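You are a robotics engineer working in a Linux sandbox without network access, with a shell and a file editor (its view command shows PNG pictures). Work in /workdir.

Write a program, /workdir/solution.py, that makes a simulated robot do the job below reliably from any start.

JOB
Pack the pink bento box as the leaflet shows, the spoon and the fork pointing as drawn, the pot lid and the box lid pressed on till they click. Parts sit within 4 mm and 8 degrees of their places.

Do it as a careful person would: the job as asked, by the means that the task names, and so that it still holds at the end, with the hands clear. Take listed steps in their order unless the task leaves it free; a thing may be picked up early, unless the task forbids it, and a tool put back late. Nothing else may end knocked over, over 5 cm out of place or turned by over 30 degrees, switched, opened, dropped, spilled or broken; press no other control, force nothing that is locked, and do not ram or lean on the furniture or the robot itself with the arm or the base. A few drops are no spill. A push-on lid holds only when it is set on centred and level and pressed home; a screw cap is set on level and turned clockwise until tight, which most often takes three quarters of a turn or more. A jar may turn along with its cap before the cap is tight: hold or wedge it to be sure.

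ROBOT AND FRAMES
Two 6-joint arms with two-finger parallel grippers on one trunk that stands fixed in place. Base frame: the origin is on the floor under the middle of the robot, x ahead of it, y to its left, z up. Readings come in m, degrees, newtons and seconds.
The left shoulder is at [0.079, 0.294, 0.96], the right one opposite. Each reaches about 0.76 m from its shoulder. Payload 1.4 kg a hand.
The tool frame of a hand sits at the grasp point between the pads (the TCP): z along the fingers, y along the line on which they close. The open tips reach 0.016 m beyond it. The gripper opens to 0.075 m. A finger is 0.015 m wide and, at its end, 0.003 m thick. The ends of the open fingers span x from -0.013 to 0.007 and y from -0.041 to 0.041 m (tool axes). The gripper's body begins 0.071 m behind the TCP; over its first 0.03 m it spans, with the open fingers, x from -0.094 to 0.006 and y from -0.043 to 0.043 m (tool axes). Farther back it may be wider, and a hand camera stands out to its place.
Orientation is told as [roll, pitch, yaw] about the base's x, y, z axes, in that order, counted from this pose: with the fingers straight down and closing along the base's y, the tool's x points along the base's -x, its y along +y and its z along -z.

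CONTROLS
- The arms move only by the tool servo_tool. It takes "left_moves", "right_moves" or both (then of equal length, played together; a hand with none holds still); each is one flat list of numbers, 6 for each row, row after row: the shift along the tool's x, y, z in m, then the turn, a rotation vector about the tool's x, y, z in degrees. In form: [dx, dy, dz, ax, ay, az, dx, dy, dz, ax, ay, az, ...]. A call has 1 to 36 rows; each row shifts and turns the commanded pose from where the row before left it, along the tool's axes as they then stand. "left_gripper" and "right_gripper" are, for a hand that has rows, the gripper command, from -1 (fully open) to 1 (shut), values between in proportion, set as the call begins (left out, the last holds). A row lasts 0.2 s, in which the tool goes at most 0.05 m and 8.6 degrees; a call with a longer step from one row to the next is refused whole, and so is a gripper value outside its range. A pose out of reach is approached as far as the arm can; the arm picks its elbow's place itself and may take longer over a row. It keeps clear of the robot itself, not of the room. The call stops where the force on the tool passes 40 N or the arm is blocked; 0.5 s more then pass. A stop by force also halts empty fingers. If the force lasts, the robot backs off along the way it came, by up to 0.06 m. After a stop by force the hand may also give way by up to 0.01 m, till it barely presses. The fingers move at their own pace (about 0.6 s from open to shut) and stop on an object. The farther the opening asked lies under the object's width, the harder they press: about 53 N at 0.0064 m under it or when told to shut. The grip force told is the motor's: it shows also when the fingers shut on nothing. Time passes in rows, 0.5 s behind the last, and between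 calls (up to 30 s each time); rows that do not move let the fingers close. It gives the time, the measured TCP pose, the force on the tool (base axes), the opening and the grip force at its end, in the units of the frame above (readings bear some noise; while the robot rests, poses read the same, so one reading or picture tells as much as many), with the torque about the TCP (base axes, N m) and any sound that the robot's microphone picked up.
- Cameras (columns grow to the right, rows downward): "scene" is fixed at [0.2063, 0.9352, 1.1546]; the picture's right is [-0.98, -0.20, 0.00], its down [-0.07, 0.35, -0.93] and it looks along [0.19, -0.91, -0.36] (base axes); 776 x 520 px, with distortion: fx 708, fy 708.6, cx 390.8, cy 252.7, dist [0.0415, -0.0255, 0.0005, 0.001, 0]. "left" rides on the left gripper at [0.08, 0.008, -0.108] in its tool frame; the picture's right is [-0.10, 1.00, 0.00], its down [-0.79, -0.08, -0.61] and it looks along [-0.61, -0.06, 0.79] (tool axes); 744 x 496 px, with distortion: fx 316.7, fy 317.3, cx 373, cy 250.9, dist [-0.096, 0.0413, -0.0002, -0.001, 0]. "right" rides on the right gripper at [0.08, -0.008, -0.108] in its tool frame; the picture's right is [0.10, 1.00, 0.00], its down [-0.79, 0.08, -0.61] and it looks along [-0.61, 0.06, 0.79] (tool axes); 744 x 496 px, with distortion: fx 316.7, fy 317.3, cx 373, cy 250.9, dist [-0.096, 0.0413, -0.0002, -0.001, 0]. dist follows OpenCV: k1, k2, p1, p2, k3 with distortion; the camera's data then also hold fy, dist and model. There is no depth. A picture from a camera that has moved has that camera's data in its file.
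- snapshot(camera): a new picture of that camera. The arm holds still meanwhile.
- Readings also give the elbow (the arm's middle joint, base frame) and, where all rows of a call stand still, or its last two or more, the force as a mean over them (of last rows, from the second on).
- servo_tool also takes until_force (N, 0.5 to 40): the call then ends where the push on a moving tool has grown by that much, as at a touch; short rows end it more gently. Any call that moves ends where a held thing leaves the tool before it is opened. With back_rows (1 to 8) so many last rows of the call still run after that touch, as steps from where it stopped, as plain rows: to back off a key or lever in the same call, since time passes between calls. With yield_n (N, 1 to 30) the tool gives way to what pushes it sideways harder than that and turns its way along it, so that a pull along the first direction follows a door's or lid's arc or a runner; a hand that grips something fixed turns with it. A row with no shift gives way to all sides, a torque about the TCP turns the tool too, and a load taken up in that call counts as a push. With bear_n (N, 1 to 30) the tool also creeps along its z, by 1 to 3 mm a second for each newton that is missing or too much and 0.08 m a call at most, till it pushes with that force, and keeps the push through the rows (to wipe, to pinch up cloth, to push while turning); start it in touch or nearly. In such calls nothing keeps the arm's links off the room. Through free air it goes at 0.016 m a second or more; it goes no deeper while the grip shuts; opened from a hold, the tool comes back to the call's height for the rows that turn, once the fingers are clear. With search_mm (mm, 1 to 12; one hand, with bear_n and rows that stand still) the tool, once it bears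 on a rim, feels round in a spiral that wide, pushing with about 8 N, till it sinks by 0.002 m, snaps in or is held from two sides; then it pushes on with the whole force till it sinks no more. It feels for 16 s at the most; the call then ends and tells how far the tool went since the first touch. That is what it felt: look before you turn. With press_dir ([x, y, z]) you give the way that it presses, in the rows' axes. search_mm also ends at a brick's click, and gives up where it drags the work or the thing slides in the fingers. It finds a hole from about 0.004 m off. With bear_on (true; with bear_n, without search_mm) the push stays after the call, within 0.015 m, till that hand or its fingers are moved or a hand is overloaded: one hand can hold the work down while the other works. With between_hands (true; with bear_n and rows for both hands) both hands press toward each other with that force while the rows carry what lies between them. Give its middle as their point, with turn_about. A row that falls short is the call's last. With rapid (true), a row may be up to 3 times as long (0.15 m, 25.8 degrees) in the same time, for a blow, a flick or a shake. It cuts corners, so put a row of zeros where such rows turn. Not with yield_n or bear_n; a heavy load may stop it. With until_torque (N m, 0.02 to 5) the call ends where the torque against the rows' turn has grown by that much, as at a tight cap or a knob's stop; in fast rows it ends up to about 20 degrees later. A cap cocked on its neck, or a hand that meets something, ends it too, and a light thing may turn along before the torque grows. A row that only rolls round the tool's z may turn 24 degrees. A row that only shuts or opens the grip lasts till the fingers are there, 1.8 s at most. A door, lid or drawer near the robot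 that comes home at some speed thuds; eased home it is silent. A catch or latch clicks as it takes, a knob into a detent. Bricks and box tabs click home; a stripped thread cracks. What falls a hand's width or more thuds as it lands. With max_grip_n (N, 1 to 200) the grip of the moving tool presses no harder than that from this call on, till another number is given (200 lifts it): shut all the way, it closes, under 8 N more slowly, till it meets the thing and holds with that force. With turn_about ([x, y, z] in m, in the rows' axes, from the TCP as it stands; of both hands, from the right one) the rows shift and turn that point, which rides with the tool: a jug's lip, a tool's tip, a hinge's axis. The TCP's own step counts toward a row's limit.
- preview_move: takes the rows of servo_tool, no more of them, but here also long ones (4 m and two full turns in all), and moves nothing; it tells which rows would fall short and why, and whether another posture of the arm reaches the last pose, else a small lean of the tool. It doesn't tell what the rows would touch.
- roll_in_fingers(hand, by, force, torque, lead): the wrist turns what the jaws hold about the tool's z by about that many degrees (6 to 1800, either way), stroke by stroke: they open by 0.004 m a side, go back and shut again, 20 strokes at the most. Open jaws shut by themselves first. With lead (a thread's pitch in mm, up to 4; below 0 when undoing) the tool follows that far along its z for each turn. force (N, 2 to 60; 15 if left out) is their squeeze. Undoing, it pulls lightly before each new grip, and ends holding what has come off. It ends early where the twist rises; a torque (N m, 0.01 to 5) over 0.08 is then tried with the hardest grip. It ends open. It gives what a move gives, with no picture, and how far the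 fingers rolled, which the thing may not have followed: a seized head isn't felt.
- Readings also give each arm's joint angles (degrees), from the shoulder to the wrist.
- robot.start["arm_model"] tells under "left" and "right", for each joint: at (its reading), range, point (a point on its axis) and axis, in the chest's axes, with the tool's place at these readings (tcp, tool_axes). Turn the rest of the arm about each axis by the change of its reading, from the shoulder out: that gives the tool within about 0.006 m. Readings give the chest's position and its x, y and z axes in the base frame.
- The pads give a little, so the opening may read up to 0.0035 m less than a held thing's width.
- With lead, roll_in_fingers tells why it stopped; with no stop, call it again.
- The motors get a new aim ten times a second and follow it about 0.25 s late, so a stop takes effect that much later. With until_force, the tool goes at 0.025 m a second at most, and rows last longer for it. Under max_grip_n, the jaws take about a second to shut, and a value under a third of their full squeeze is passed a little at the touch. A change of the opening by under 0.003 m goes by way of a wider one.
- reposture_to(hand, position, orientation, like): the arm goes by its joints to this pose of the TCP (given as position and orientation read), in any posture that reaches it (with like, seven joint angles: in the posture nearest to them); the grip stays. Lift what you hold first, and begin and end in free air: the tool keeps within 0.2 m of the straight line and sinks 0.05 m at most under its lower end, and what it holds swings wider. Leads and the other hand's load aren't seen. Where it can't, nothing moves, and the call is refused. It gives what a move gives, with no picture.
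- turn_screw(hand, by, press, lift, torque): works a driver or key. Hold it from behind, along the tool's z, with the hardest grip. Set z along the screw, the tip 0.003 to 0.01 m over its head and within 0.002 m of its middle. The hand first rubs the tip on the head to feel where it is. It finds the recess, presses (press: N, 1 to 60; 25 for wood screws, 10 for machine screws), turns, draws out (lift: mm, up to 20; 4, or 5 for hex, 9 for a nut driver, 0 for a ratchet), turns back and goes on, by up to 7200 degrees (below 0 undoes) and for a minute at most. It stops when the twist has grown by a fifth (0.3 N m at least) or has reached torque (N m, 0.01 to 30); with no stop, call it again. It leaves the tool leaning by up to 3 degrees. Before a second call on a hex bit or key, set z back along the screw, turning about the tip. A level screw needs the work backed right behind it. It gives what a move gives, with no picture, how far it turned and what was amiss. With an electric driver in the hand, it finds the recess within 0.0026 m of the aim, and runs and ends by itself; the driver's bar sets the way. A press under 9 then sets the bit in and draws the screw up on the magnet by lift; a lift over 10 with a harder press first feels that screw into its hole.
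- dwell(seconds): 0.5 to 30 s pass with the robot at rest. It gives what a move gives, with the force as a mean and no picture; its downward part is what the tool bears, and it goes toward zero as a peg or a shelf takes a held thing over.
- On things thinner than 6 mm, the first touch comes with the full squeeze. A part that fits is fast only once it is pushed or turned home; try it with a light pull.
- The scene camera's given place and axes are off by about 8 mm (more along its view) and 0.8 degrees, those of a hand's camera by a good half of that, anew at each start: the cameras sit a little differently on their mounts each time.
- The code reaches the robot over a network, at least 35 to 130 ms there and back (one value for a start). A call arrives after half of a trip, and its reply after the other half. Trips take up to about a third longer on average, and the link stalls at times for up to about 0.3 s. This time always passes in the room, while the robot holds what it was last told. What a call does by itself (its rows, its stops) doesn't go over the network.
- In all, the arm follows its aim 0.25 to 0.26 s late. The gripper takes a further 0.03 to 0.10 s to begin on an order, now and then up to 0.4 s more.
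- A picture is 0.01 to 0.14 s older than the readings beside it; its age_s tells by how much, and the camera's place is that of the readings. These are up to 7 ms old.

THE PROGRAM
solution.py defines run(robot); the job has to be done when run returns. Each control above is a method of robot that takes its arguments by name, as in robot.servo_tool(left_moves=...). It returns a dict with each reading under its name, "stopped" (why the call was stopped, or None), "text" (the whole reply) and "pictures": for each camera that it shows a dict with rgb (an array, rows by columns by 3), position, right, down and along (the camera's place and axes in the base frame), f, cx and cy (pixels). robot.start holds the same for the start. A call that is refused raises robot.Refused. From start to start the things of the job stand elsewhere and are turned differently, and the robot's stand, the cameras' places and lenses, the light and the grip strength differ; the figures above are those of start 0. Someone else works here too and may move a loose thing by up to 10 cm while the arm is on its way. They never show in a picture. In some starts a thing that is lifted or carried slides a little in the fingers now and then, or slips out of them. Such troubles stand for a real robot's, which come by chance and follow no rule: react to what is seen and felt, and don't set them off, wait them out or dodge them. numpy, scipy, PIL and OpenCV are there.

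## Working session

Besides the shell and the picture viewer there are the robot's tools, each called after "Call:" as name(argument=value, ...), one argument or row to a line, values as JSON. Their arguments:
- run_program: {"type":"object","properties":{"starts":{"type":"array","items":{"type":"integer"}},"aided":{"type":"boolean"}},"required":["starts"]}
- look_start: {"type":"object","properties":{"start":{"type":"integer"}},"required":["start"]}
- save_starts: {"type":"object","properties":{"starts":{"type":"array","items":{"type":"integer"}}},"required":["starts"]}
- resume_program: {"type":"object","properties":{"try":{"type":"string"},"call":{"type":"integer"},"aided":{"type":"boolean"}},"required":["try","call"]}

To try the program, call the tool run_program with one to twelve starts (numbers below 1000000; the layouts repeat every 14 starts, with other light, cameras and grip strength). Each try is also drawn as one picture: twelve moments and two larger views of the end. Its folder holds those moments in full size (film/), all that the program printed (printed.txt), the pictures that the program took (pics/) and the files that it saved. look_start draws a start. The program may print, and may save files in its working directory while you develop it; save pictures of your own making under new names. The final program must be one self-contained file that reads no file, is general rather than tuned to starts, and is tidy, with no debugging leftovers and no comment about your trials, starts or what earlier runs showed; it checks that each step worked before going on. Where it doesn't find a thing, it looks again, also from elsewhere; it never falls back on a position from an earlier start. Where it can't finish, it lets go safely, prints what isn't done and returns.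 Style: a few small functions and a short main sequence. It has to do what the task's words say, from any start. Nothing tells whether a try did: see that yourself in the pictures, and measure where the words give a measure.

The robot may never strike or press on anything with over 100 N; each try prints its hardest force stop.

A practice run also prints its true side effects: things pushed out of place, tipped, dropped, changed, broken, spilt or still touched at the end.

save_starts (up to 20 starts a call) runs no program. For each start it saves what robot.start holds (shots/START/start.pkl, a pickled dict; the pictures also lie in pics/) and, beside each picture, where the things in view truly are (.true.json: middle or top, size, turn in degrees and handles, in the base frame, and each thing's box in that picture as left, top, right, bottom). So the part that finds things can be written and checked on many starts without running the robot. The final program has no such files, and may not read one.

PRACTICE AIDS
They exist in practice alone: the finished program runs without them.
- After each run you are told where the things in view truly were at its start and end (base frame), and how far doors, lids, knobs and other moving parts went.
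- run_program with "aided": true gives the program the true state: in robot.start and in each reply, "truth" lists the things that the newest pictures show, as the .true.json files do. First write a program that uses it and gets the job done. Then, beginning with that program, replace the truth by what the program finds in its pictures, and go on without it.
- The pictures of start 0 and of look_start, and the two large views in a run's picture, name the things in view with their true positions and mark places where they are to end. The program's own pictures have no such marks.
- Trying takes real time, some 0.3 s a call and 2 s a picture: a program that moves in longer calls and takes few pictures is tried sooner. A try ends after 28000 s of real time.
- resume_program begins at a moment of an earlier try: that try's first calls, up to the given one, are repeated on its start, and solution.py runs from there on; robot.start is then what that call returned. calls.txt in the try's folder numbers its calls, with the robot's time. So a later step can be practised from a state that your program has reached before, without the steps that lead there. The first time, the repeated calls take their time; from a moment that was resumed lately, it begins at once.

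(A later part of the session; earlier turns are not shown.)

```bash
cd /workdir/tmp && cat build.py && wc -l src/* && cat src/a_geom* src/b_shapes* src/b2_arm*
```

```text
import sys,glob
src=''.join(open(f).read() for f in sorted(glob.glob('/workdir/tmp/src/[a-h]*_*.py')))
if len(sys.argv)>1:
    src+='\n\n'+open('/workdir/tmp/harness.py').read()+''.join(open('/workdir/tmp/'+f).read() for f in sys.argv[1:])
compile(src,'solution.py','exec');open('/workdir/solution.py','w').write(src);print(len(src.splitlines()),'lines')
  128 src/a_geom.py
   58 src/b2_arm.py
  114 src/b_shapes.py
  182 src/c_vision.py
  167 src/d_arm.py
  114 src/e2_scene.py
   80 src/e_scene.py
  132 src/f_plan.py
  344 src/g_skills.py
  174 src/h_main.py
 1493 total
"""Packs the bento box as the leaflet shows.

Poses are 4x4 matrices and lengths are metres. A thing's frame lies in the middle of its
underside. Things are found by fitting their outlines to pictures of the hand cameras.
"""
from collections import namedtuple
from contextlib import suppress
from functools import cache, reduce
from itertools import islice, product

import cv2
import numpy as np
from numpy.linalg import inv, norm
from scipy.optimize import least_squares
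from scipy.spatial import ConvexHull
from scipy.spatial.transform import Rotation

MM = 0.001
TABLE = 0.745
WORK_AREA = (0.17, 0.95, 0.7)  # nearest and farthest x, widest y
UP = np.array([0.0, 0.0, 1.0])
DOWNWARD = np.diag([-1.0, 1.0, -1.0, 1.0])


# ---------------------------------------------------------------- geometry

def frame(x=0.0, y=0.0, z=0.0, roll=0.0, pitch=0.0, yaw=0.0):
    pose = np.eye(4)
    pose[:3, :3] = Rotation.from_euler('xyz', [roll, pitch, yaw], degrees=True).as_matrix()
    pose[:3, 3] = x, y, z
    return pose


def motion(step):
    """The pose for a shift and a rotation vector."""
    pose = np.eye(4)
    pose[:3, :3] = cv2.Rodrigues(np.array(step[3:], float))[0]
    pose[:3, 3] = step[:3]
    return pose


def step_of(pose):
    return np.r_[pose[:3, 3], Rotation.from_matrix(pose[:3, :3]).as_rotvec()]


def apply(pose, points):
    return np.asarray(points) @ pose[:3, :3].T + pose[:3, 3]


def unit(vectors):
    return vectors / (norm(vectors, axis=-1, keepdims=True) + 1e-12)


def cross(a, b):
    return a[..., [1, 2, 0]] * b[..., [2, 0, 1]] - a[..., [2, 0, 1]] * b[..., [1, 2, 0]]


def wrap(degrees, period=360):
    return (degrees + period / 2) % period - period / 2


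def yaw_of(pose):
    return np.degrees(np.arctan2(pose[1, 0] - pose[0, 1], pose[0, 0] + pose[1, 1]))


def slant(pose):
    return np.degrees(np.arccos(np.clip(pose[2, 2], -1, 1)))


def levelled(pose):
    return frame(*pose[:3, 3], yaw=yaw_of(pose))


def pointing(x, y, z, yaw, tilt=0.0, lean=0.0):
    """A tool pose: the fingers point down, tilted ahead and leaning to the left."""
    return frame(x, y, z, yaw=yaw) @ frame(roll=lean) @ frame(pitch=-tilt) @ DOWNWARD


def angles_of(tool):
    """Yaw, tilt and lean of a tool pose."""
    yaw, lean, pitch = Rotation.from_matrix((tool @ DOWNWARD)[:3, :3]).as_euler('ZXY', degrees=True)
    return np.array([yaw, -pitch, lean])


def raised(pose, height):
    return frame(z=height) @ pose


def ring(length, width, radius, z, x=0.0, y=0.0, steps=10):
    """A level rounded rectangle, anticlockwise; given in mm."""
    angle = np.radians(np.arange(4)[:, None] * 90 + np.linspace(0, 90, steps if radius else 1))
    corner = np.array([[1, 1], [-1, 1], [-1, -1], [1, -1]]) * [length / 2 - radius, width / 2 - radius]
    xy = corner[:, None] + radius * np.stack([np.cos(angle), np.sin(angle)], -1) + [x, y]
    return np.c_[xy.reshape(-1, 2), np.full(angle.size, z)] * MM


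def disc(diameter, z):
    return ring(diameter, diameter, diameter / 2, z)


def solid(corners):
    """The 22 planes, repeated as needed, that bound a convex body with few faces."""
    return np.resize(np.unique(ConvexHull(corners).equations.round(6), axis=0), (22, 4))


def block(length, width, radius, low, high, x=0.0, y=0.0):
    return solid(np.vstack([ring(length, width, radius, z, x, y, steps=5) for z in (low, high)]))


def walls(length, width, radius, thickness, height):
    rings = [ring(length - 2 * cut, width - 2 * cut, radius - cut, z, steps=3) for cut in (0, thickness) for z in (0, height)]
    return [solid(np.vstack([r[[i - 1, i]] for r in rings])) for i in range(12) if norm(rings[0][i] - rings[0][i - 1]) > MM]


def gap(solids, points):
    """About how far each point lies outside the nearest of the solids."""
    planes, ends = solids.swapaxes(0, 1).astype('f4'), np.vstack([points.T, np.ones(len(points))]).astype('f4')
    return reduce(np.maximum, (plane @ ends for plane in planes)).min(0)


def blocked(solids, eye, points):
    """Whether a solid stands between the eye and each point."""
    start = solids @ np.r_[eye, 1]
    end = np.tensordot(np.c_[points + 4 * MM * unit(eye - points), np.ones(len(points))], solids, (1, 2))
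    through = start / (start - end + 1e-12)
    enter = np.where(start > 0, np.where(end > 0, 9, through), 0).max(2)
    leave = np.where((start <= 0) & (end > 0), through, 1).min(2)
    return (enter < leave).any(1)


# ---------------------------------------------------------------- the things

ANY = (-999, 999)
COLOURS = {  # ranges of hue (degrees), saturation and value
    'pink': ((-45, 12), (0.14, 9), (0.15, 9)),
    'teal': ((60, 196), (0.15, 9), (0.12, 9)),
    'blue': ((170, 250), (0.18, 9), (0.08, 9)),
    'green': ((52, 190), (0.3, 9), (0.07, 9)),
    'yellow': ((33, 64), (0.58, 9), (0.12, 9)),
    'lemon': ((37, 64), (0.62, 9), (0.12, 9)),
    'orange': ((17, 35), (0.68, 9), (0.2, 9)),
    'red': ((-30, 20), (0.62, 9), (0.12, 9)),
    'wood': ((16, 42), (0.2, 0.65), (0.3, 9)),
    'cream': (ANY, (-9, 0.4), (0.2, 9)),
    'pale': (ANY, (-9, 0.36), (0.16, 9)),
    'white': (ANY, (-9, 0.3), (0.22, 9)),
    'dark': (ANY, ANY, (-9, 0.32)),
    'black': (ANY, ANY, (-9, 0.2)),
    'any': (ANY, ANY, ANY),
}
WOOD = np.array([1.0, 0.797, 0.58])

# An edge is the 'outline' of a convex body, a given 'border' of a coloured patch,
# or the 'rim' or 'inner' edge of the top of a wall.
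Edge = namedtuple('Edge', 'kind colour corners')
# size and corner radius in mm; period: the turn in degrees after which it looks the same
Kind = namedtuple('Kind', 'size corner period colours edges')


def body(colour, *rings):
    return Edge('outline', colour, np.vstack(rings))


def prism(colour, length, width, radius, low, high, x=0.0, bevel=0.0):
    return body(colour, *[ring(length - 2 * cut, width - 2 * cut, radius - cut, z, x) for cut, z in
                          ((bevel, low), (0, low + bevel), (0, high - bevel), (bevel, high))])


def handle(colour):
    return prism(colour, 86, 14, 7, 0, 11.6, x=18.3, bevel=1.5)


SHEET = frame(x=-0.1255, roll=63) @ frame(y=0.1485)  # the leaflet's face, from under its last drawing
KINDS = {
    'box': Kind((176, 116, 58), 18, 180, ['pink'], [
        body('pink', ring(173, 113, 16.5, 0), ring(176, 116, 18, 1.5), ring(176, 116, 18, 58)),
        Edge('rim', 'pink', ring(176, 116, 18, 58)), Edge('inner', 'pink', ring(170, 110, 15, 58))]),
    'long divider': Kind((109, 11, 36), 0, 180, ['white'], [prism('white', 109, 3, 0, 0, 36)]),
    'short divider': Kind((82, 3, 36), 0, 180, ['teal'], [prism('teal', 82, 3, 0, 0, 36)]),
    'roll': Kind((34, 34, 28), 17, 0, ['black', 'white'], [
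        prism('black', 34, 34, 17, 0, 28, bevel=0.5), Edge('border', 'white', disc(31, 28))]),
    'pot': Kind((32, 32, 21), 16, 0, ['white', 'black'], [
        prism('pale', 31.6, 31.6, 15.8, 0, 21, bevel=0.6), Edge('inner', 'pale', disc(26, 21)), Edge('inner', 'any', disc(31.2, 20.8))]),
    'cup': Kind((44, 44, 22), 22, 0, ['lemon'], [
        body('lemon', disc(35, 0), disc(43, 22)), Edge('inner', 'lemon', disc(39, 22))]),
    'pot lid': Kind((34, 34, 16), 17, 0, ['green'], [
        body('green', disc(23, 0), disc(33, 6), disc(33, 13.5), disc(29, 15.5))]),
    'tomato': Kind((27, 27, 24), 13.5, 0, ['red'], [
        body('red', *[disc(26.6 * np.cos(a), 12 + 12.3 * np.sin(a)) for a in np.radians(np.arange(-75, 76, 15))])]),
    'deck': Kind((168, 108, 17), 14, 180, ['cream'], [body('cream', ring(168, 108, 14, 3))]),
    'fork': Kind((122, 22, 12), 7, 360, ['orange'], [handle('orange'), prism('orange', 37, 22, 0, 4.5, 8, x=-42.5)]),
    'spoon': Kind((123, 26, 12), 7, 360, ['blue'], [
        handle('blue'), body('blue', disc(25.5, 7.5) * [1.45, 1, 1] - [43 * MM, 0, 0])]),
    'lid': Kind((185, 125, 27), 22, 180, ['teal'], [
        body('teal', ring(184, 124, 22, 0), ring(184, 124, 22, 8.5), ring(176, 116, 18, 12.5)),
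        body('white', ring(52, 16, 8, 12.5), ring(52, 16, 8, 25.3), ring(49, 13, 6.5, 26.8))]),
    'blue tray': Kind((260, 300, 14), 17, 180, ['blue'], [prism('blue', 260, 300, 17, 0, 13, bevel=1.5)]),
    'yellow tray': Kind((260, 300, 12), 17, 180, ['yellow'], [prism('yellow', 260, 300, 17, 0, 11.5, bevel=1.5)]),
    'leaflet': Kind((101, 32, 72), 0, 360, ['teal'], [body('teal', apply(SHEET, ring(101, 69.5, 12, 0, 125.5, -102)))]),
}
SOLIDS = {name: [block(*kind.size[:2], kind.corner, 0, kind.size[2])] for name, kind in KINDS.items()} | {
    'box': walls(176, 116, 18, 3, 58),
    'long divider': [block(109, 3, 0, 0, 36), block(8, 11, 0, 0, 36)],
    'cup': walls(44, 44, 22, 2, 22),
    'deck': [block(168, 108, 14, 0, 3), block(44, 6, 0, 0, 17),
             *[block(4, 3, 0, 0, 9, x, y) for x, y in product((-16, 16), (-39.5, -20.5, 20.5, 39.5))]],
    'fork': [block(86, 14, 7, 0, 12, x=18.3), block(37, 22, 0, 0, 8, x=-42.5)],
    'spoon': [block(86, 14, 7, 0, 12, x=18.3), block(37, 26, 12, 0, 8, x=-43)],
    'lid': [block(184, 124, 22, 0, 12.5), block(52, 16, 8, 0, 27)],
    'blue tray': walls(260, 300, 17, 5, 13) + [block(12, 12, 0, 0, 14, x * side, 115 * side)
                                               for x, side in product((-86, -16, 45, 94), (1, -1))],
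    'yellow tray': walls(260, 300, 17, 5, 12),
    'leaflet': [block(420, 297, 0, -120, 0) @ inv(SHEET)],
}


class Thing:
    """A thing and its pose. What rests in the box moves with the box."""

    def __init__(self, name, pose):
        self.name, self.kind, self.box, self.place = name, KINDS[name], None, pose
        self.tried = []  # the tool poses at which a hand has reached for it
        self.shifts = 0

    @property
    def pose(self):
        return self.box.pose @ self.place if self.box else self.place

    @pose.setter
    def pose(self, pose):
        self.place = inv(self.box.pose) @ pose if self.box else pose

    def rest_in(self, box):
        self.box, self.pose = box, self.pose

    def solids(self):
        return np.array(SOLIDS[self.name]) @ inv(self.pose)

    def corners(self):
        if self.name == 'leaflet':
            return apply(self.pose @ SHEET, ring(430, 300, 0, 0))
        return apply(self.pose, np.vstack([edge.corners for edge in self.kind.edges]))


# ---------------------------------------------------------------- the arms' build

SHOULDER_AHEAD, UPPER_ARM, FOREARM, WRIST_LINK = 0.02, 0.264, 0.2523, 0.0742
WRIST_IN_TOOL = np.array([-0.044, 0.0, -0.1665])
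# of the turn outward, the upper arm's rise, the elbow's bend, and the wrist's three joints
JOINT_RANGES = np.array([[-68, 120], [-26, 175], [16, 158], [-72, 99.5], [-85, 85], [-113, 113]])
STAND_FRONT, STAND_TOP = 0.17, 0.88  # the robot keeps its hands off its stand
HAND_CORNERS = np.array([(x, y * side, z) for x, y, z in ((102, 22, -125), (7, 60, -58), (-90, 50, -58)) for side in (1, -1)]) * MM
OPEN = 0.075
# Slices through one finger in tool axes and mm: z, x from and to, thickness at these two
FINGER = [(16, -5.4, 6.8, 2.5, 2.8), (-11, -29, 7, 5, 7.4), (-35, -50, 7.2, 12, 17.2), (-48, -88, 7.3, 16, 22.5),
          (-58, -88, 7.4, 27, 27)]
PALM = [((-95, 7), (-45, 45), (-100, -58)), ((-100, -15), (-32, 32), (-200, -100))]
CAMERA_BODY = frame(0.088, 0, -0.118, pitch=-37.6), ((-13, 13), (-22, 22), (-13, 13))
Posture = namedtuple('Posture', 'slack bend points axes')


def posture(base, tool):
    """At a tool pose: the degrees left to a limit, the elbow's bend, and the joints' points and axes."""
    wrist = apply(tool, WRIST_IN_TOOL)
    out = unit((wrist - base) * [1, 1, 0])
    side = np.array([-out[1], out[0], 0])
    swing = tool[:3, 2] @ side
    link = unit(tool[:3, 2] - swing * side)
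    shoulder, knuckle = base + SHOULDER_AHEAD * out, wrist - WRIST_LINK * link
    span = knuckle - shoulder
    cosine = (span @ span - UPPER_ARM ** 2 - FOREARM ** 2) / (2 * UPPER_ARM * FOREARM)
    bend = np.arccos(np.clip(cosine, -1, 1))
    rise = np.arctan2(span[2], span @ out) + np.arctan2(FOREARM * np.sin(bend), UPPER_ARM + FOREARM * np.cos(bend))
    elbow = shoulder + UPPER_ARM * (np.cos(rise) * out + np.sin(rise) * UP)
    hinge = cross(link, side)
    angles = np.degrees([np.arctan2(out[1] * np.sign(base[1]), out[0]), rise, bend, rise - bend - np.arctan2(link[2], link @ out),
                         np.arcsin(swing), np.arctan2(hinge @ tool[:3, 1], -hinge @ tool[:3, 0])])
    x, _, z = apply(tool, HAND_CORNERS).T
    slack = min(*(angles - JOINT_RANGES[:, 0]), *(JOINT_RANGES[:, 1] - angles), np.maximum(x - STAND_FRONT, z - STAND_TOP).min() / MM)
    return Posture(slack, angles[2], np.array([base, shoulder, elbow, knuckle, wrist, wrist]),
                   np.array([UP, side, side, side, hinge, tool[:3, 2]]))


def hand_parts(opening):
    """The eight corners of each convex part of a hand, in tool axes."""
    slices = [np.array([(back, 0, z), (back, thin, z), (front, 0, z), (front, thick, z)]) * MM + [0, opening / 2, 0]
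              for z, back, front, thin, thick in FINGER]
    fingers = [np.vstack(pair) * [1, side, 1] for pair in zip(slices, slices[1:]) for side in (1, -1)]
    return fingers + [apply(pose, np.array(list(product(*spans)))[[0, 2, 4, 6, 1, 3, 5, 7]] * MM)
                      for pose, spans in [*product([np.eye(4)], PALM), CAMERA_BODY]]


@cache
def hand_points(opening, shut):
    """Points along the edges of a hand's parts, and where its fingertips pass as they shut that far."""
    ends = [(0, 4), (1, 5), (2, 6), (3, 7), (0, 2), (1, 3), (4, 6), (5, 7)]
    edges = [np.linspace(part[a], part[b], 14 if i < 4 and a % 2 and a + 4 == b else 5)
             for i, part in enumerate(hand_parts(opening)) for a, b in ends]
    return np.vstack(edges + [np.linspace(tip[a], tip[a + 4], 5) for width in np.arange(shut + 3 * MM, opening, 4 * MM)
                              for tip in hand_parts(width)[:2] for a in (0, 2)])
```

```bash
cd /workdir/tmp && cat src/c_vision* src/d_arm*
```

```text
# ---------------------------------------------------------------- vision

Fit = namedtuple('Fit', 'pose score seen covariance')


def doubt(across, height, slanting, turning):
    """The covariance of a pose that may be off by so many mm and degrees."""
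    return np.diag(np.r_[np.array([across, across, height]) * MM, np.radians([slanting, slanting, turning])] ** 2)


def tint(rgb, colour):
    """How well each pixel has the named colour, from 0 to 1."""
    hsv = cv2.cvtColor(np.clip(rgb / 255, 0, 1).astype('f4'), cv2.COLOR_RGB2HSV)
    values = (hsv[..., 0] + 60) % 360 - 60, hsv[..., 1], hsv[..., 2]
    result = 1
    for value, (low, high), soft in zip(values, COLOURS[colour], (4, 0.08, 0.06)):
        result = result * np.clip(np.minimum(value - low, high - value) / soft + 0.5, 0, 1)
    return result


class View:
    """A picture of a hand camera, with the camera's pose and the pixels that are hidden."""

    def __init__(self, picture, pose, gains=1):
        self.rgb = (picture['rgb'] * gains).astype('f4')
        self.focal = np.array([picture['f'], picture['fy']])
        self.centre = np.array([picture['cx'], picture['cy']])
        self.dist = np.array(picture['dist'], float)
        self.pose = pose
        self.free = np.zeros(self.rgb.shape[:2], 'u1')
        self.free[4:-4, 4:-4] = 1
        self.blockers = np.zeros((0, 22, 4))
        self.layers = {}

    def layer(self, colour):
        if colour not in self.layers:
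            self.layers[colour] = tint(self.rgb, colour)
        return self.layers[colour]

    def project(self, points):
        local = apply(inv(self.pose), points)
        xy = local[..., :2] / np.maximum(local[..., 2:], 1e-3)
        x, y = xy[..., 0], xy[..., 1]
        k1, k2, p1, p2, _ = self.dist
        r2 = np.minimum(x * x + y * y, 4)
        shear = 2 * np.clip(x * y, -2, 2)
        bent = xy * (1 + k1 * r2 + k2 * r2 * r2)[..., None] + np.stack(
            [p1 * shear + p2 * (r2 + 2 * np.minimum(x * x, 4)), p2 * shear + p1 * (r2 + 2 * np.minimum(y * y, 4))], -1)
        return np.clip(bent * self.focal + self.centre, -5000, 5000)

    def read(self, layer, pixels):
        column, row = np.moveaxis(np.rint(pixels).astype(int), -1, 0)
        return layer[np.clip(row, 0, layer.shape[0] - 1), np.clip(column, 0, layer.shape[1] - 1)]

    def sees(self, points, others=()):
        inside = (abs(self.project(points) - self.centre) < self.centre - 12).all(1)
        return inside & ~blocked(np.concatenate([self.blockers, *others]), self.pose[:3, 3], points)

    def hide(self, corners):
        """Leaves what this convex body covers out of searches."""
        hull = cv2.convexHull(self.project(outline(corners, self.pose[:3, 3])[0]).astype('i4'))
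        cv2.fillConvexPoly(self.free, hull, 0)
        cv2.polylines(self.free, [hull], True, 0, 7)


def trace(corners, eye, most=300):
    """Points along a closed line, evenly spaced as seen from the eye, and its direction there."""
    edges = np.roll(corners, -1, 0) - corners
    sight = unit(corners - eye)
    length = norm(np.roll(sight, -1, 0) - sight, axis=1) + 1e-9
    end = np.cumsum(length)
    count = int(np.clip(end[-1] / 0.008, 32, most))
    at = (np.arange(count) + 0.5) * end[-1] / count
    i = np.searchsorted(end, at)
    return corners[i] + edges[i] * (1 - (end[i] - at) / length[i])[:, None], unit(edges[i])


def outline(corners, eye, most=300):
    """The silhouette of a convex body, anticlockwise as seen from the eye."""
    ahead = unit(unit(corners - eye).mean(0))
    side = unit(cross(ahead, np.array([0.31, 0.17, 0.93])))
    local = (corners - eye) @ np.c_[side, cross(side, ahead), ahead]
    flat = local[:, :2] / np.maximum(local[:, 2:], 1e-3)
    return trace(corners[cv2.convexHull(flat.astype('f4'), returnPoints=False).ravel()], eye, most)


def edge_marks(view, pose, edge, reach, others):
    """Scans across one edge of a model. Gives its points, their normals, and the marks on each scan."""
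    eye = (inv(pose) @ view.pose)[:3, 3]
    points, along = (outline if edge.kind == 'outline' else trace)(edge.corners, eye)
    if edge.kind == 'rim':
        facing = (cross(along, UP) * unit(eye - points)).sum(1) > 0.12
        points, along = points[facing], along[facing]
    pixels = view.project(apply(pose, points))
    tangent = unit(view.project(apply(pose, points + 1e-4 * along)) - pixels)
    shown = view.sees(apply(pose, points), others)
    points, pixels, tangent = points[shown], pixels[shown], tangent[shown]
    normal = tangent[:, ::-1] * [-1, 1]
    offset = np.arange(-reach - 2.5, reach + 2.6, 0.5)
    if not len(points):
        return points, normal, *np.zeros((2, 0, len(offset) - 10)), shown
    scan = pixels[:, None] + normal[:, None] * offset[:, None]
    rgb = sum(cv2.remap(view.rgb, (scan + k * tangent[:, None]).astype('f4'), None, cv2.INTER_CUBIC,
                        borderMode=cv2.BORDER_REPLICATE) for k in (-1, 0, 1)) / 3
    member = tint(rgb, edge.colour)
    inside, outside = member[:, 1:-9], member[:, 9:-1]
    light = (np.maximum(rgb, 0) / 255) ** 2.2
    change = (light[:, 2:] - light[:, :-2])[:, 3:-3]
    if edge.kind in ('outline', 'border'):
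        steep, plausible = norm(change, axis=2), inside * (1 - 0.97 * outside)
    elif edge.kind == 'rim':
        steep, plausible = np.maximum(-change.sum(2), 0) / 1.7, 0.7 * inside * outside
    else:
        steep, plausible = norm(change, axis=2), 0.7 * outside
    before, peak, after = steep[:, :-2], steep[:, 1:-1], steep[:, 2:]
    faint = 0.055 * (abs(rgb).max(2)[:, 5:-5] / 255 + 0.17) ** 2.2
    weight = plausible * (peak >= before) * (peak > after) * peak ** 2 / (peak ** 2 + faint ** 2)
    place = offset[5:-5] + 0.25 * np.clip((before - after) / np.minimum(before - 2 * peak + after, -1e-9), -1, 1)
    weight *= view.read(view.free, scan[:, 5:-5]) >= view.read(view.free, pixels)[:, None]
    return points, normal, place + (pixels * normal).sum(1)[:, None], weight, shown


def fit(view, edges, guess, covariance, reach=12, others=()):
    """Refines a pose till the model's edges lie on the picture's.

    The covariance is that of the guess, along and about its own axes; others are solids in the way.
    """
    prior = inv(covariance)
    pose = guess
    for span in [s for s in (48, 24, 24, 12, 12, 6, 3, 2) if s <= reach]:
        marks = [edge_marks(view, pose, e, span, others) for e in edges if span < 12 or e.kind in ('outline', 'border')]
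        points, normal, place, weight, shown = map(np.concatenate, zip(*marks))
        if len(points) < 8:
            return Fit(guess, 0.0, 0.0, covariance)
        for blur in span * np.array([0.6, 0.45, 0.35, 0.3]):
            across = [(view.project(apply(pose, points + 1e-5 * d)) * normal).sum(1) for d in np.eye(4, 3, -1)]
            slope = (np.array(across[1:]) - across[0]).T / 1e-5
            jacobian = np.c_[slope, cross(points, slope)]
            miss = place - across[0][:, None]
            match = weight * np.exp(-0.5 * (miss / blur) ** 2)
            share = match / (match.sum(1, keepdims=True) + 0.1) / (0.8 + 0.5 * blur) ** 2
            information = jacobian.T @ (jacobian * share.sum(1, keepdims=True)) + prior
            pull = jacobian.T @ (share * miss).sum(1) - prior @ step_of(inv(guess) @ pose)
            pose = pose @ motion(np.linalg.solve(information, pull))
    score = np.minimum((weight * np.exp(-0.5 * miss ** 2)).max(1) / 0.6, 1).mean()
    return Fit(pose, score, shown.mean(), inv(information))


def candidates(view, kind, centre, radius):
    """Upright poses near the centre where the thing's colour fills its footprint, the best first."""
    bodies = [edge.corners for edge in kind.edges if edge.colour == kind.edges[0].colour and edge.kind == 'outline']
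    step = np.clip(kind.size[0] / 30, 2.5, 8) * MM
    half = int(kind.size[0] * 0.75 * MM / step) + 4
    radius += half * step
    x = np.arange(max(centre[0] - radius, WORK_AREA[0]), min(centre[0] + radius, WORK_AREA[1]), step)
    y = np.arange(max(centre[1] - radius, -WORK_AREA[2]), min(centre[1] + radius, WORK_AREA[2]), step)
    grid = np.stack(np.meshgrid(x, y, [centre[2]]), -1)[:, :, 0]
    layer = np.max([view.layer(colour) for colour in kind.colours], 0)
    filled = shown = 1
    for height in (bodies[0][:, 2].min() + 4 * MM, bodies[0][:, 2].max() - 4 * MM):
        pixels = view.project(grid + UP * height).astype('f4')
        filled = np.minimum(filled, cv2.remap(layer, pixels, None, cv2.INTER_LINEAR))
        shown = np.minimum(shown, cv2.remap(view.free, pixels, None, cv2.INTER_NEAREST))
    signed = ((2 * filled - 1) * shown).astype('f4')
    yaws, scores = np.arange(0, kind.period or 1, 6), []
    for yaw in yaws:
        shape = np.zeros((2 * half + 1,) * 2, 'u1')
        for corners in bodies:
            cells = apply(frame(yaw=yaw), corners)[:, :2] / step + half
            cv2.fillConvexPoly(shape, cv2.convexHull(np.rint(16 * cells).astype('i4')), 1, shift=4)
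        inside = (shape - cv2.erode(shape, None, iterations=3)).astype('f4')
        outside = (cv2.dilate(shape, None, iterations=3) - cv2.dilate(shape, None)).astype('f4')
        scores.append(cv2.filter2D(signed, -1, inside / inside.sum() - outside / outside.sum(),
                                   borderType=cv2.BORDER_CONSTANT) / 2)
    scores = np.array(scores) * (norm(grid - centre, axis=2) < radius - half * step)
    while scores.max() > 0.25:
        turn, row, column = np.unravel_index(scores.argmax(), scores.shape)
        yield frame(*grid[row, column], yaw=yaws[turn])
        near = norm(grid - grid[row, column], axis=2) < max(0.02, kind.size[0] * MM / 3)
        scores[(abs(wrap(yaws - yaws[turn])) < (90 if kind.period == 360 else 999))[:, None, None] & near] = 0


# ---------------------------------------------------------------- an arm

TRAVEL_HEIGHT = TABLE + 0.135
FRICTION = np.radians([0.12, 0.78, 0.4, 0.4, 0.3, 0.35])  # how far a moving joint trails its command
STIFFNESS = np.array([80, 80, 80, 10, 10, 10])  # N m a radian
SAG = 0.05  # radians that the shoulder gives for each metre of reach
STILL = np.zeros(6)
Shot = namedtuple('Shot', 'arm picture hands')  # hands: each arm's read pose and opening


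class Trouble(Exception):
    """A step did not work."""


class Blocked(Trouble):
    """A thing that is still held did not get to its place."""


class Arm:
    """One arm with its camera. Poses are true ones, unless they are called read."""

    def __init__(self, robot, name, state):
        self.robot, self.name, self.state = robot, name, state
        self.side = 1 if name == 'left' else -1
        self.base = np.array([0.06, 0.3 * self.side, 0.96])
        along, right = unit(np.array([[-0.609, -0.06 * self.side, 0.791], [-0.0977 * self.side, 0.9952, 0]]))
        self.mount = frame(0.08, 0.008 * self.side, -0.108)
        self.mount[:3, :3] = Rotation.from_matrix(np.c_[right, cross(along, right), along]).as_matrix()
        self.errors = np.r_[np.zeros(9), SAG]  # of the joints' readings, a shift, and the sag
        self.trail = np.zeros(6)  # how far the joints are behind their commands
        self.gains = np.ones(3)
        self.other = None

    def reading(self, what):
        return self.state[f'{self.name}_{what}']

    @property
    def read_pose(self):
        return frame(*self.reading('position'), *self.reading('orientation')) @ DOWNWARD

    @property
    def pose(self):
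        return self.corrected(self.read_pose)

    @property
    def opening(self):
        return self.reading('gripper_width')

    def leverage(self, read):
        """How each of the errors shifts and turns the tool."""
        *_, points, axes = posture(self.base, read)
        joints = np.r_[cross(axes, read[:3, 3] - points).T, axes.T]
        return np.c_[joints, np.eye(6, 3), joints[:, 1] * (norm((points[3] - points[1])[:2]) - 0.25)]

    def corrected(self, read, change=None):
        change = self.leverage(read) @ self.errors if change is None else change
        pose = motion(change) @ read
        pose[:3, 3] = read[:3, 3] + change[:3]
        return pose

    def aim(self, pose):
        """What the readings tell when the tool is truly at the pose."""
        read = pose
        for _ in range(3):
            read = self.corrected(pose, -self.leverage(read) @ self.errors)
        return read

    def posture(self, pose):
        return posture(self.base, self.corrected(pose, -self.leverage(pose) @ self.errors))

    def drawn_in(self, pose):
        """The pose, moved toward the shoulder till the arm reaches it with ease."""
        inward = frame(*unit((self.base - pose[:3, 3]) * [1, 1, 0]) * 0.005)
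        for steps in range(50):
            nearer = np.linalg.matrix_power(inward, steps) @ pose
            if self.posture(nearer).slack > 5:
                return nearer
        return pose

    def send(self, rows, opening=None, **options):
        if opening is not None:
            options[f'{self.name}_gripper'] = float(np.clip(1 - 2 * opening / OPEN, -1, 1))
        for first in range(0, len(rows), 36):
            moves = np.ravel(rows[first:first + 36]).tolist()
            self.state.update(self.robot.servo_tool(**{f'{self.name}_moves': moves}, **options))
            if self.state['stopped']:
                return False
        return True

    def come_to_rest(self):
        for _ in range(5):
            before = self.read_pose
            if not self.send([STILL]) or norm((self.read_pose - before)[:3, 3]) < 1.5 * MM:
                return

    def joint_step(self, start, end):
        change = np.r_[(end - start)[:3, 3], step_of(end @ inv(start))[3:]]
        return np.linalg.lstsq(self.leverage(start)[:, :6], change, 1e-3)[0]

    def command(self, read):
        """What to command for the joints to come to rest at a pose."""
        return self.corrected(read, self.leverage(read)[:, :6] @ self.trail)

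    def follow(self, *poses, stride=0.045, touching=False, push=0, **options):
        """Moves in straight lines, allowing for the joints' friction; tells whether nothing stopped it.

        Where it may be touching something, a miss is not taken for a drift. It ends pushing down by so many N.
        """
        reached = self.read_pose
        commands = [self.command(reached)]
        for goal in map(self.aim, poses):
            load = -push * self.leverage(goal)[2, :6] / STIFFNESS
            self.trail = FRICTION * np.clip((self.joint_step(reached, goal) + load) / (0.3 * FRICTION), -1, 1)
            commands += [self.command(reached)] * (len(poses) == 1)
            self.trail += load
            commands.append(self.command(goal))
            reached = goal
        rows = []
        for start, end in zip(commands, commands[1:]):
            step = step_of(inv(start) @ end)
            unbending = abs(np.log((posture(self.base, start).bend + 5) / (posture(self.base, end).bend + 5)))
            count = int(max(norm(step[:3]) / stride, np.degrees(norm(step[3:])) / 8, unbending / 0.08)) + 1
            rows += [np.r_[step[:3] @ motion(step * i / count)[:3, :3], np.degrees(step[3:])] / count for i in range(count)]
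        done = self.send(rows, **options)
        if done and abs(self.joint_step(self.read_pose, reached)[:3]).max() > 0.025 and not (touching or push):
            self.come_to_rest()
        miss = self.joint_step(self.read_pose, reached)
        self.trail = done * (self.trail + (miss if touching or push else 0.4 * np.clip(miss, -FRICTION, FRICTION)))
        return done

    def polar(self, pose):
        x, y, _ = pose[:3, 3] - self.base
        return np.r_[np.hypot(x, y), np.arctan2(y, x), pose[2, 3], angles_of(pose)]

    def travel(self, *goals, **options):
        """Goes up, round the shoulder above all things, and down through the goals."""
        start, end = self.polar(self.pose), self.polar(goals[0])
        above = [np.r_[p[:2], max(p[2], TRAVEL_HEIGHT), p[3:]] for p in (start, end)]
        if abs(start[1] - end[1]) > 0.15:
            above[1:1] = [np.r_[min(p[0], 0.5), p[1:]] for p in above]
        way = [p for a, b in zip(above, above[1:])
               for p in np.linspace(a, b, int((abs(b - a) / [0.04, 0.08, 0.04, 7, 7, 7]).max()) + 2)[:-1]]
        way = [pointing(self.base[0] + r * np.cos(a), self.base[1] + r * np.sin(a), *rest) for r, a, *rest in way + above[-1:]]
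        return self.follow(*map(self.drawn_in, way), *goals, **options)

    def park(self):
        rest = pointing(0.25, 0.33 * self.side, 1.0, 0, 10)
        if norm(step_of(inv(rest) @ self.pose)) > 0.05:
            self.travel(rest, opening=OPEN)

    def shoot(self):
        picture = self.robot.snapshot(camera=self.name)['pictures'][self.name]
        return Shot(self, picture, {arm: (arm.read_pose, arm.opening) for arm in (self, self.other)})

    def view(self, shot=None):
        """A new picture, or the given one, with both hands marked as being in the way."""
        shot = shot or self.shoot()
        tools = {arm: arm.corrected(read) for arm, (read, _) in shot.hands.items()}
        view = View(shot.picture, tools[self] @ self.mount, self.gains)
        parts = [apply(tools[arm], part) for arm, (_, opening) in shot.hands.items() for part in hand_parts(opening)]
        parts = [part for part in parts if apply(inv(view.pose), part)[:, 2].min() > 0.01]
        view.blockers = np.array([solid(part) for part in parts])
        for part in parts:
            view.hide(part)
        return view
```

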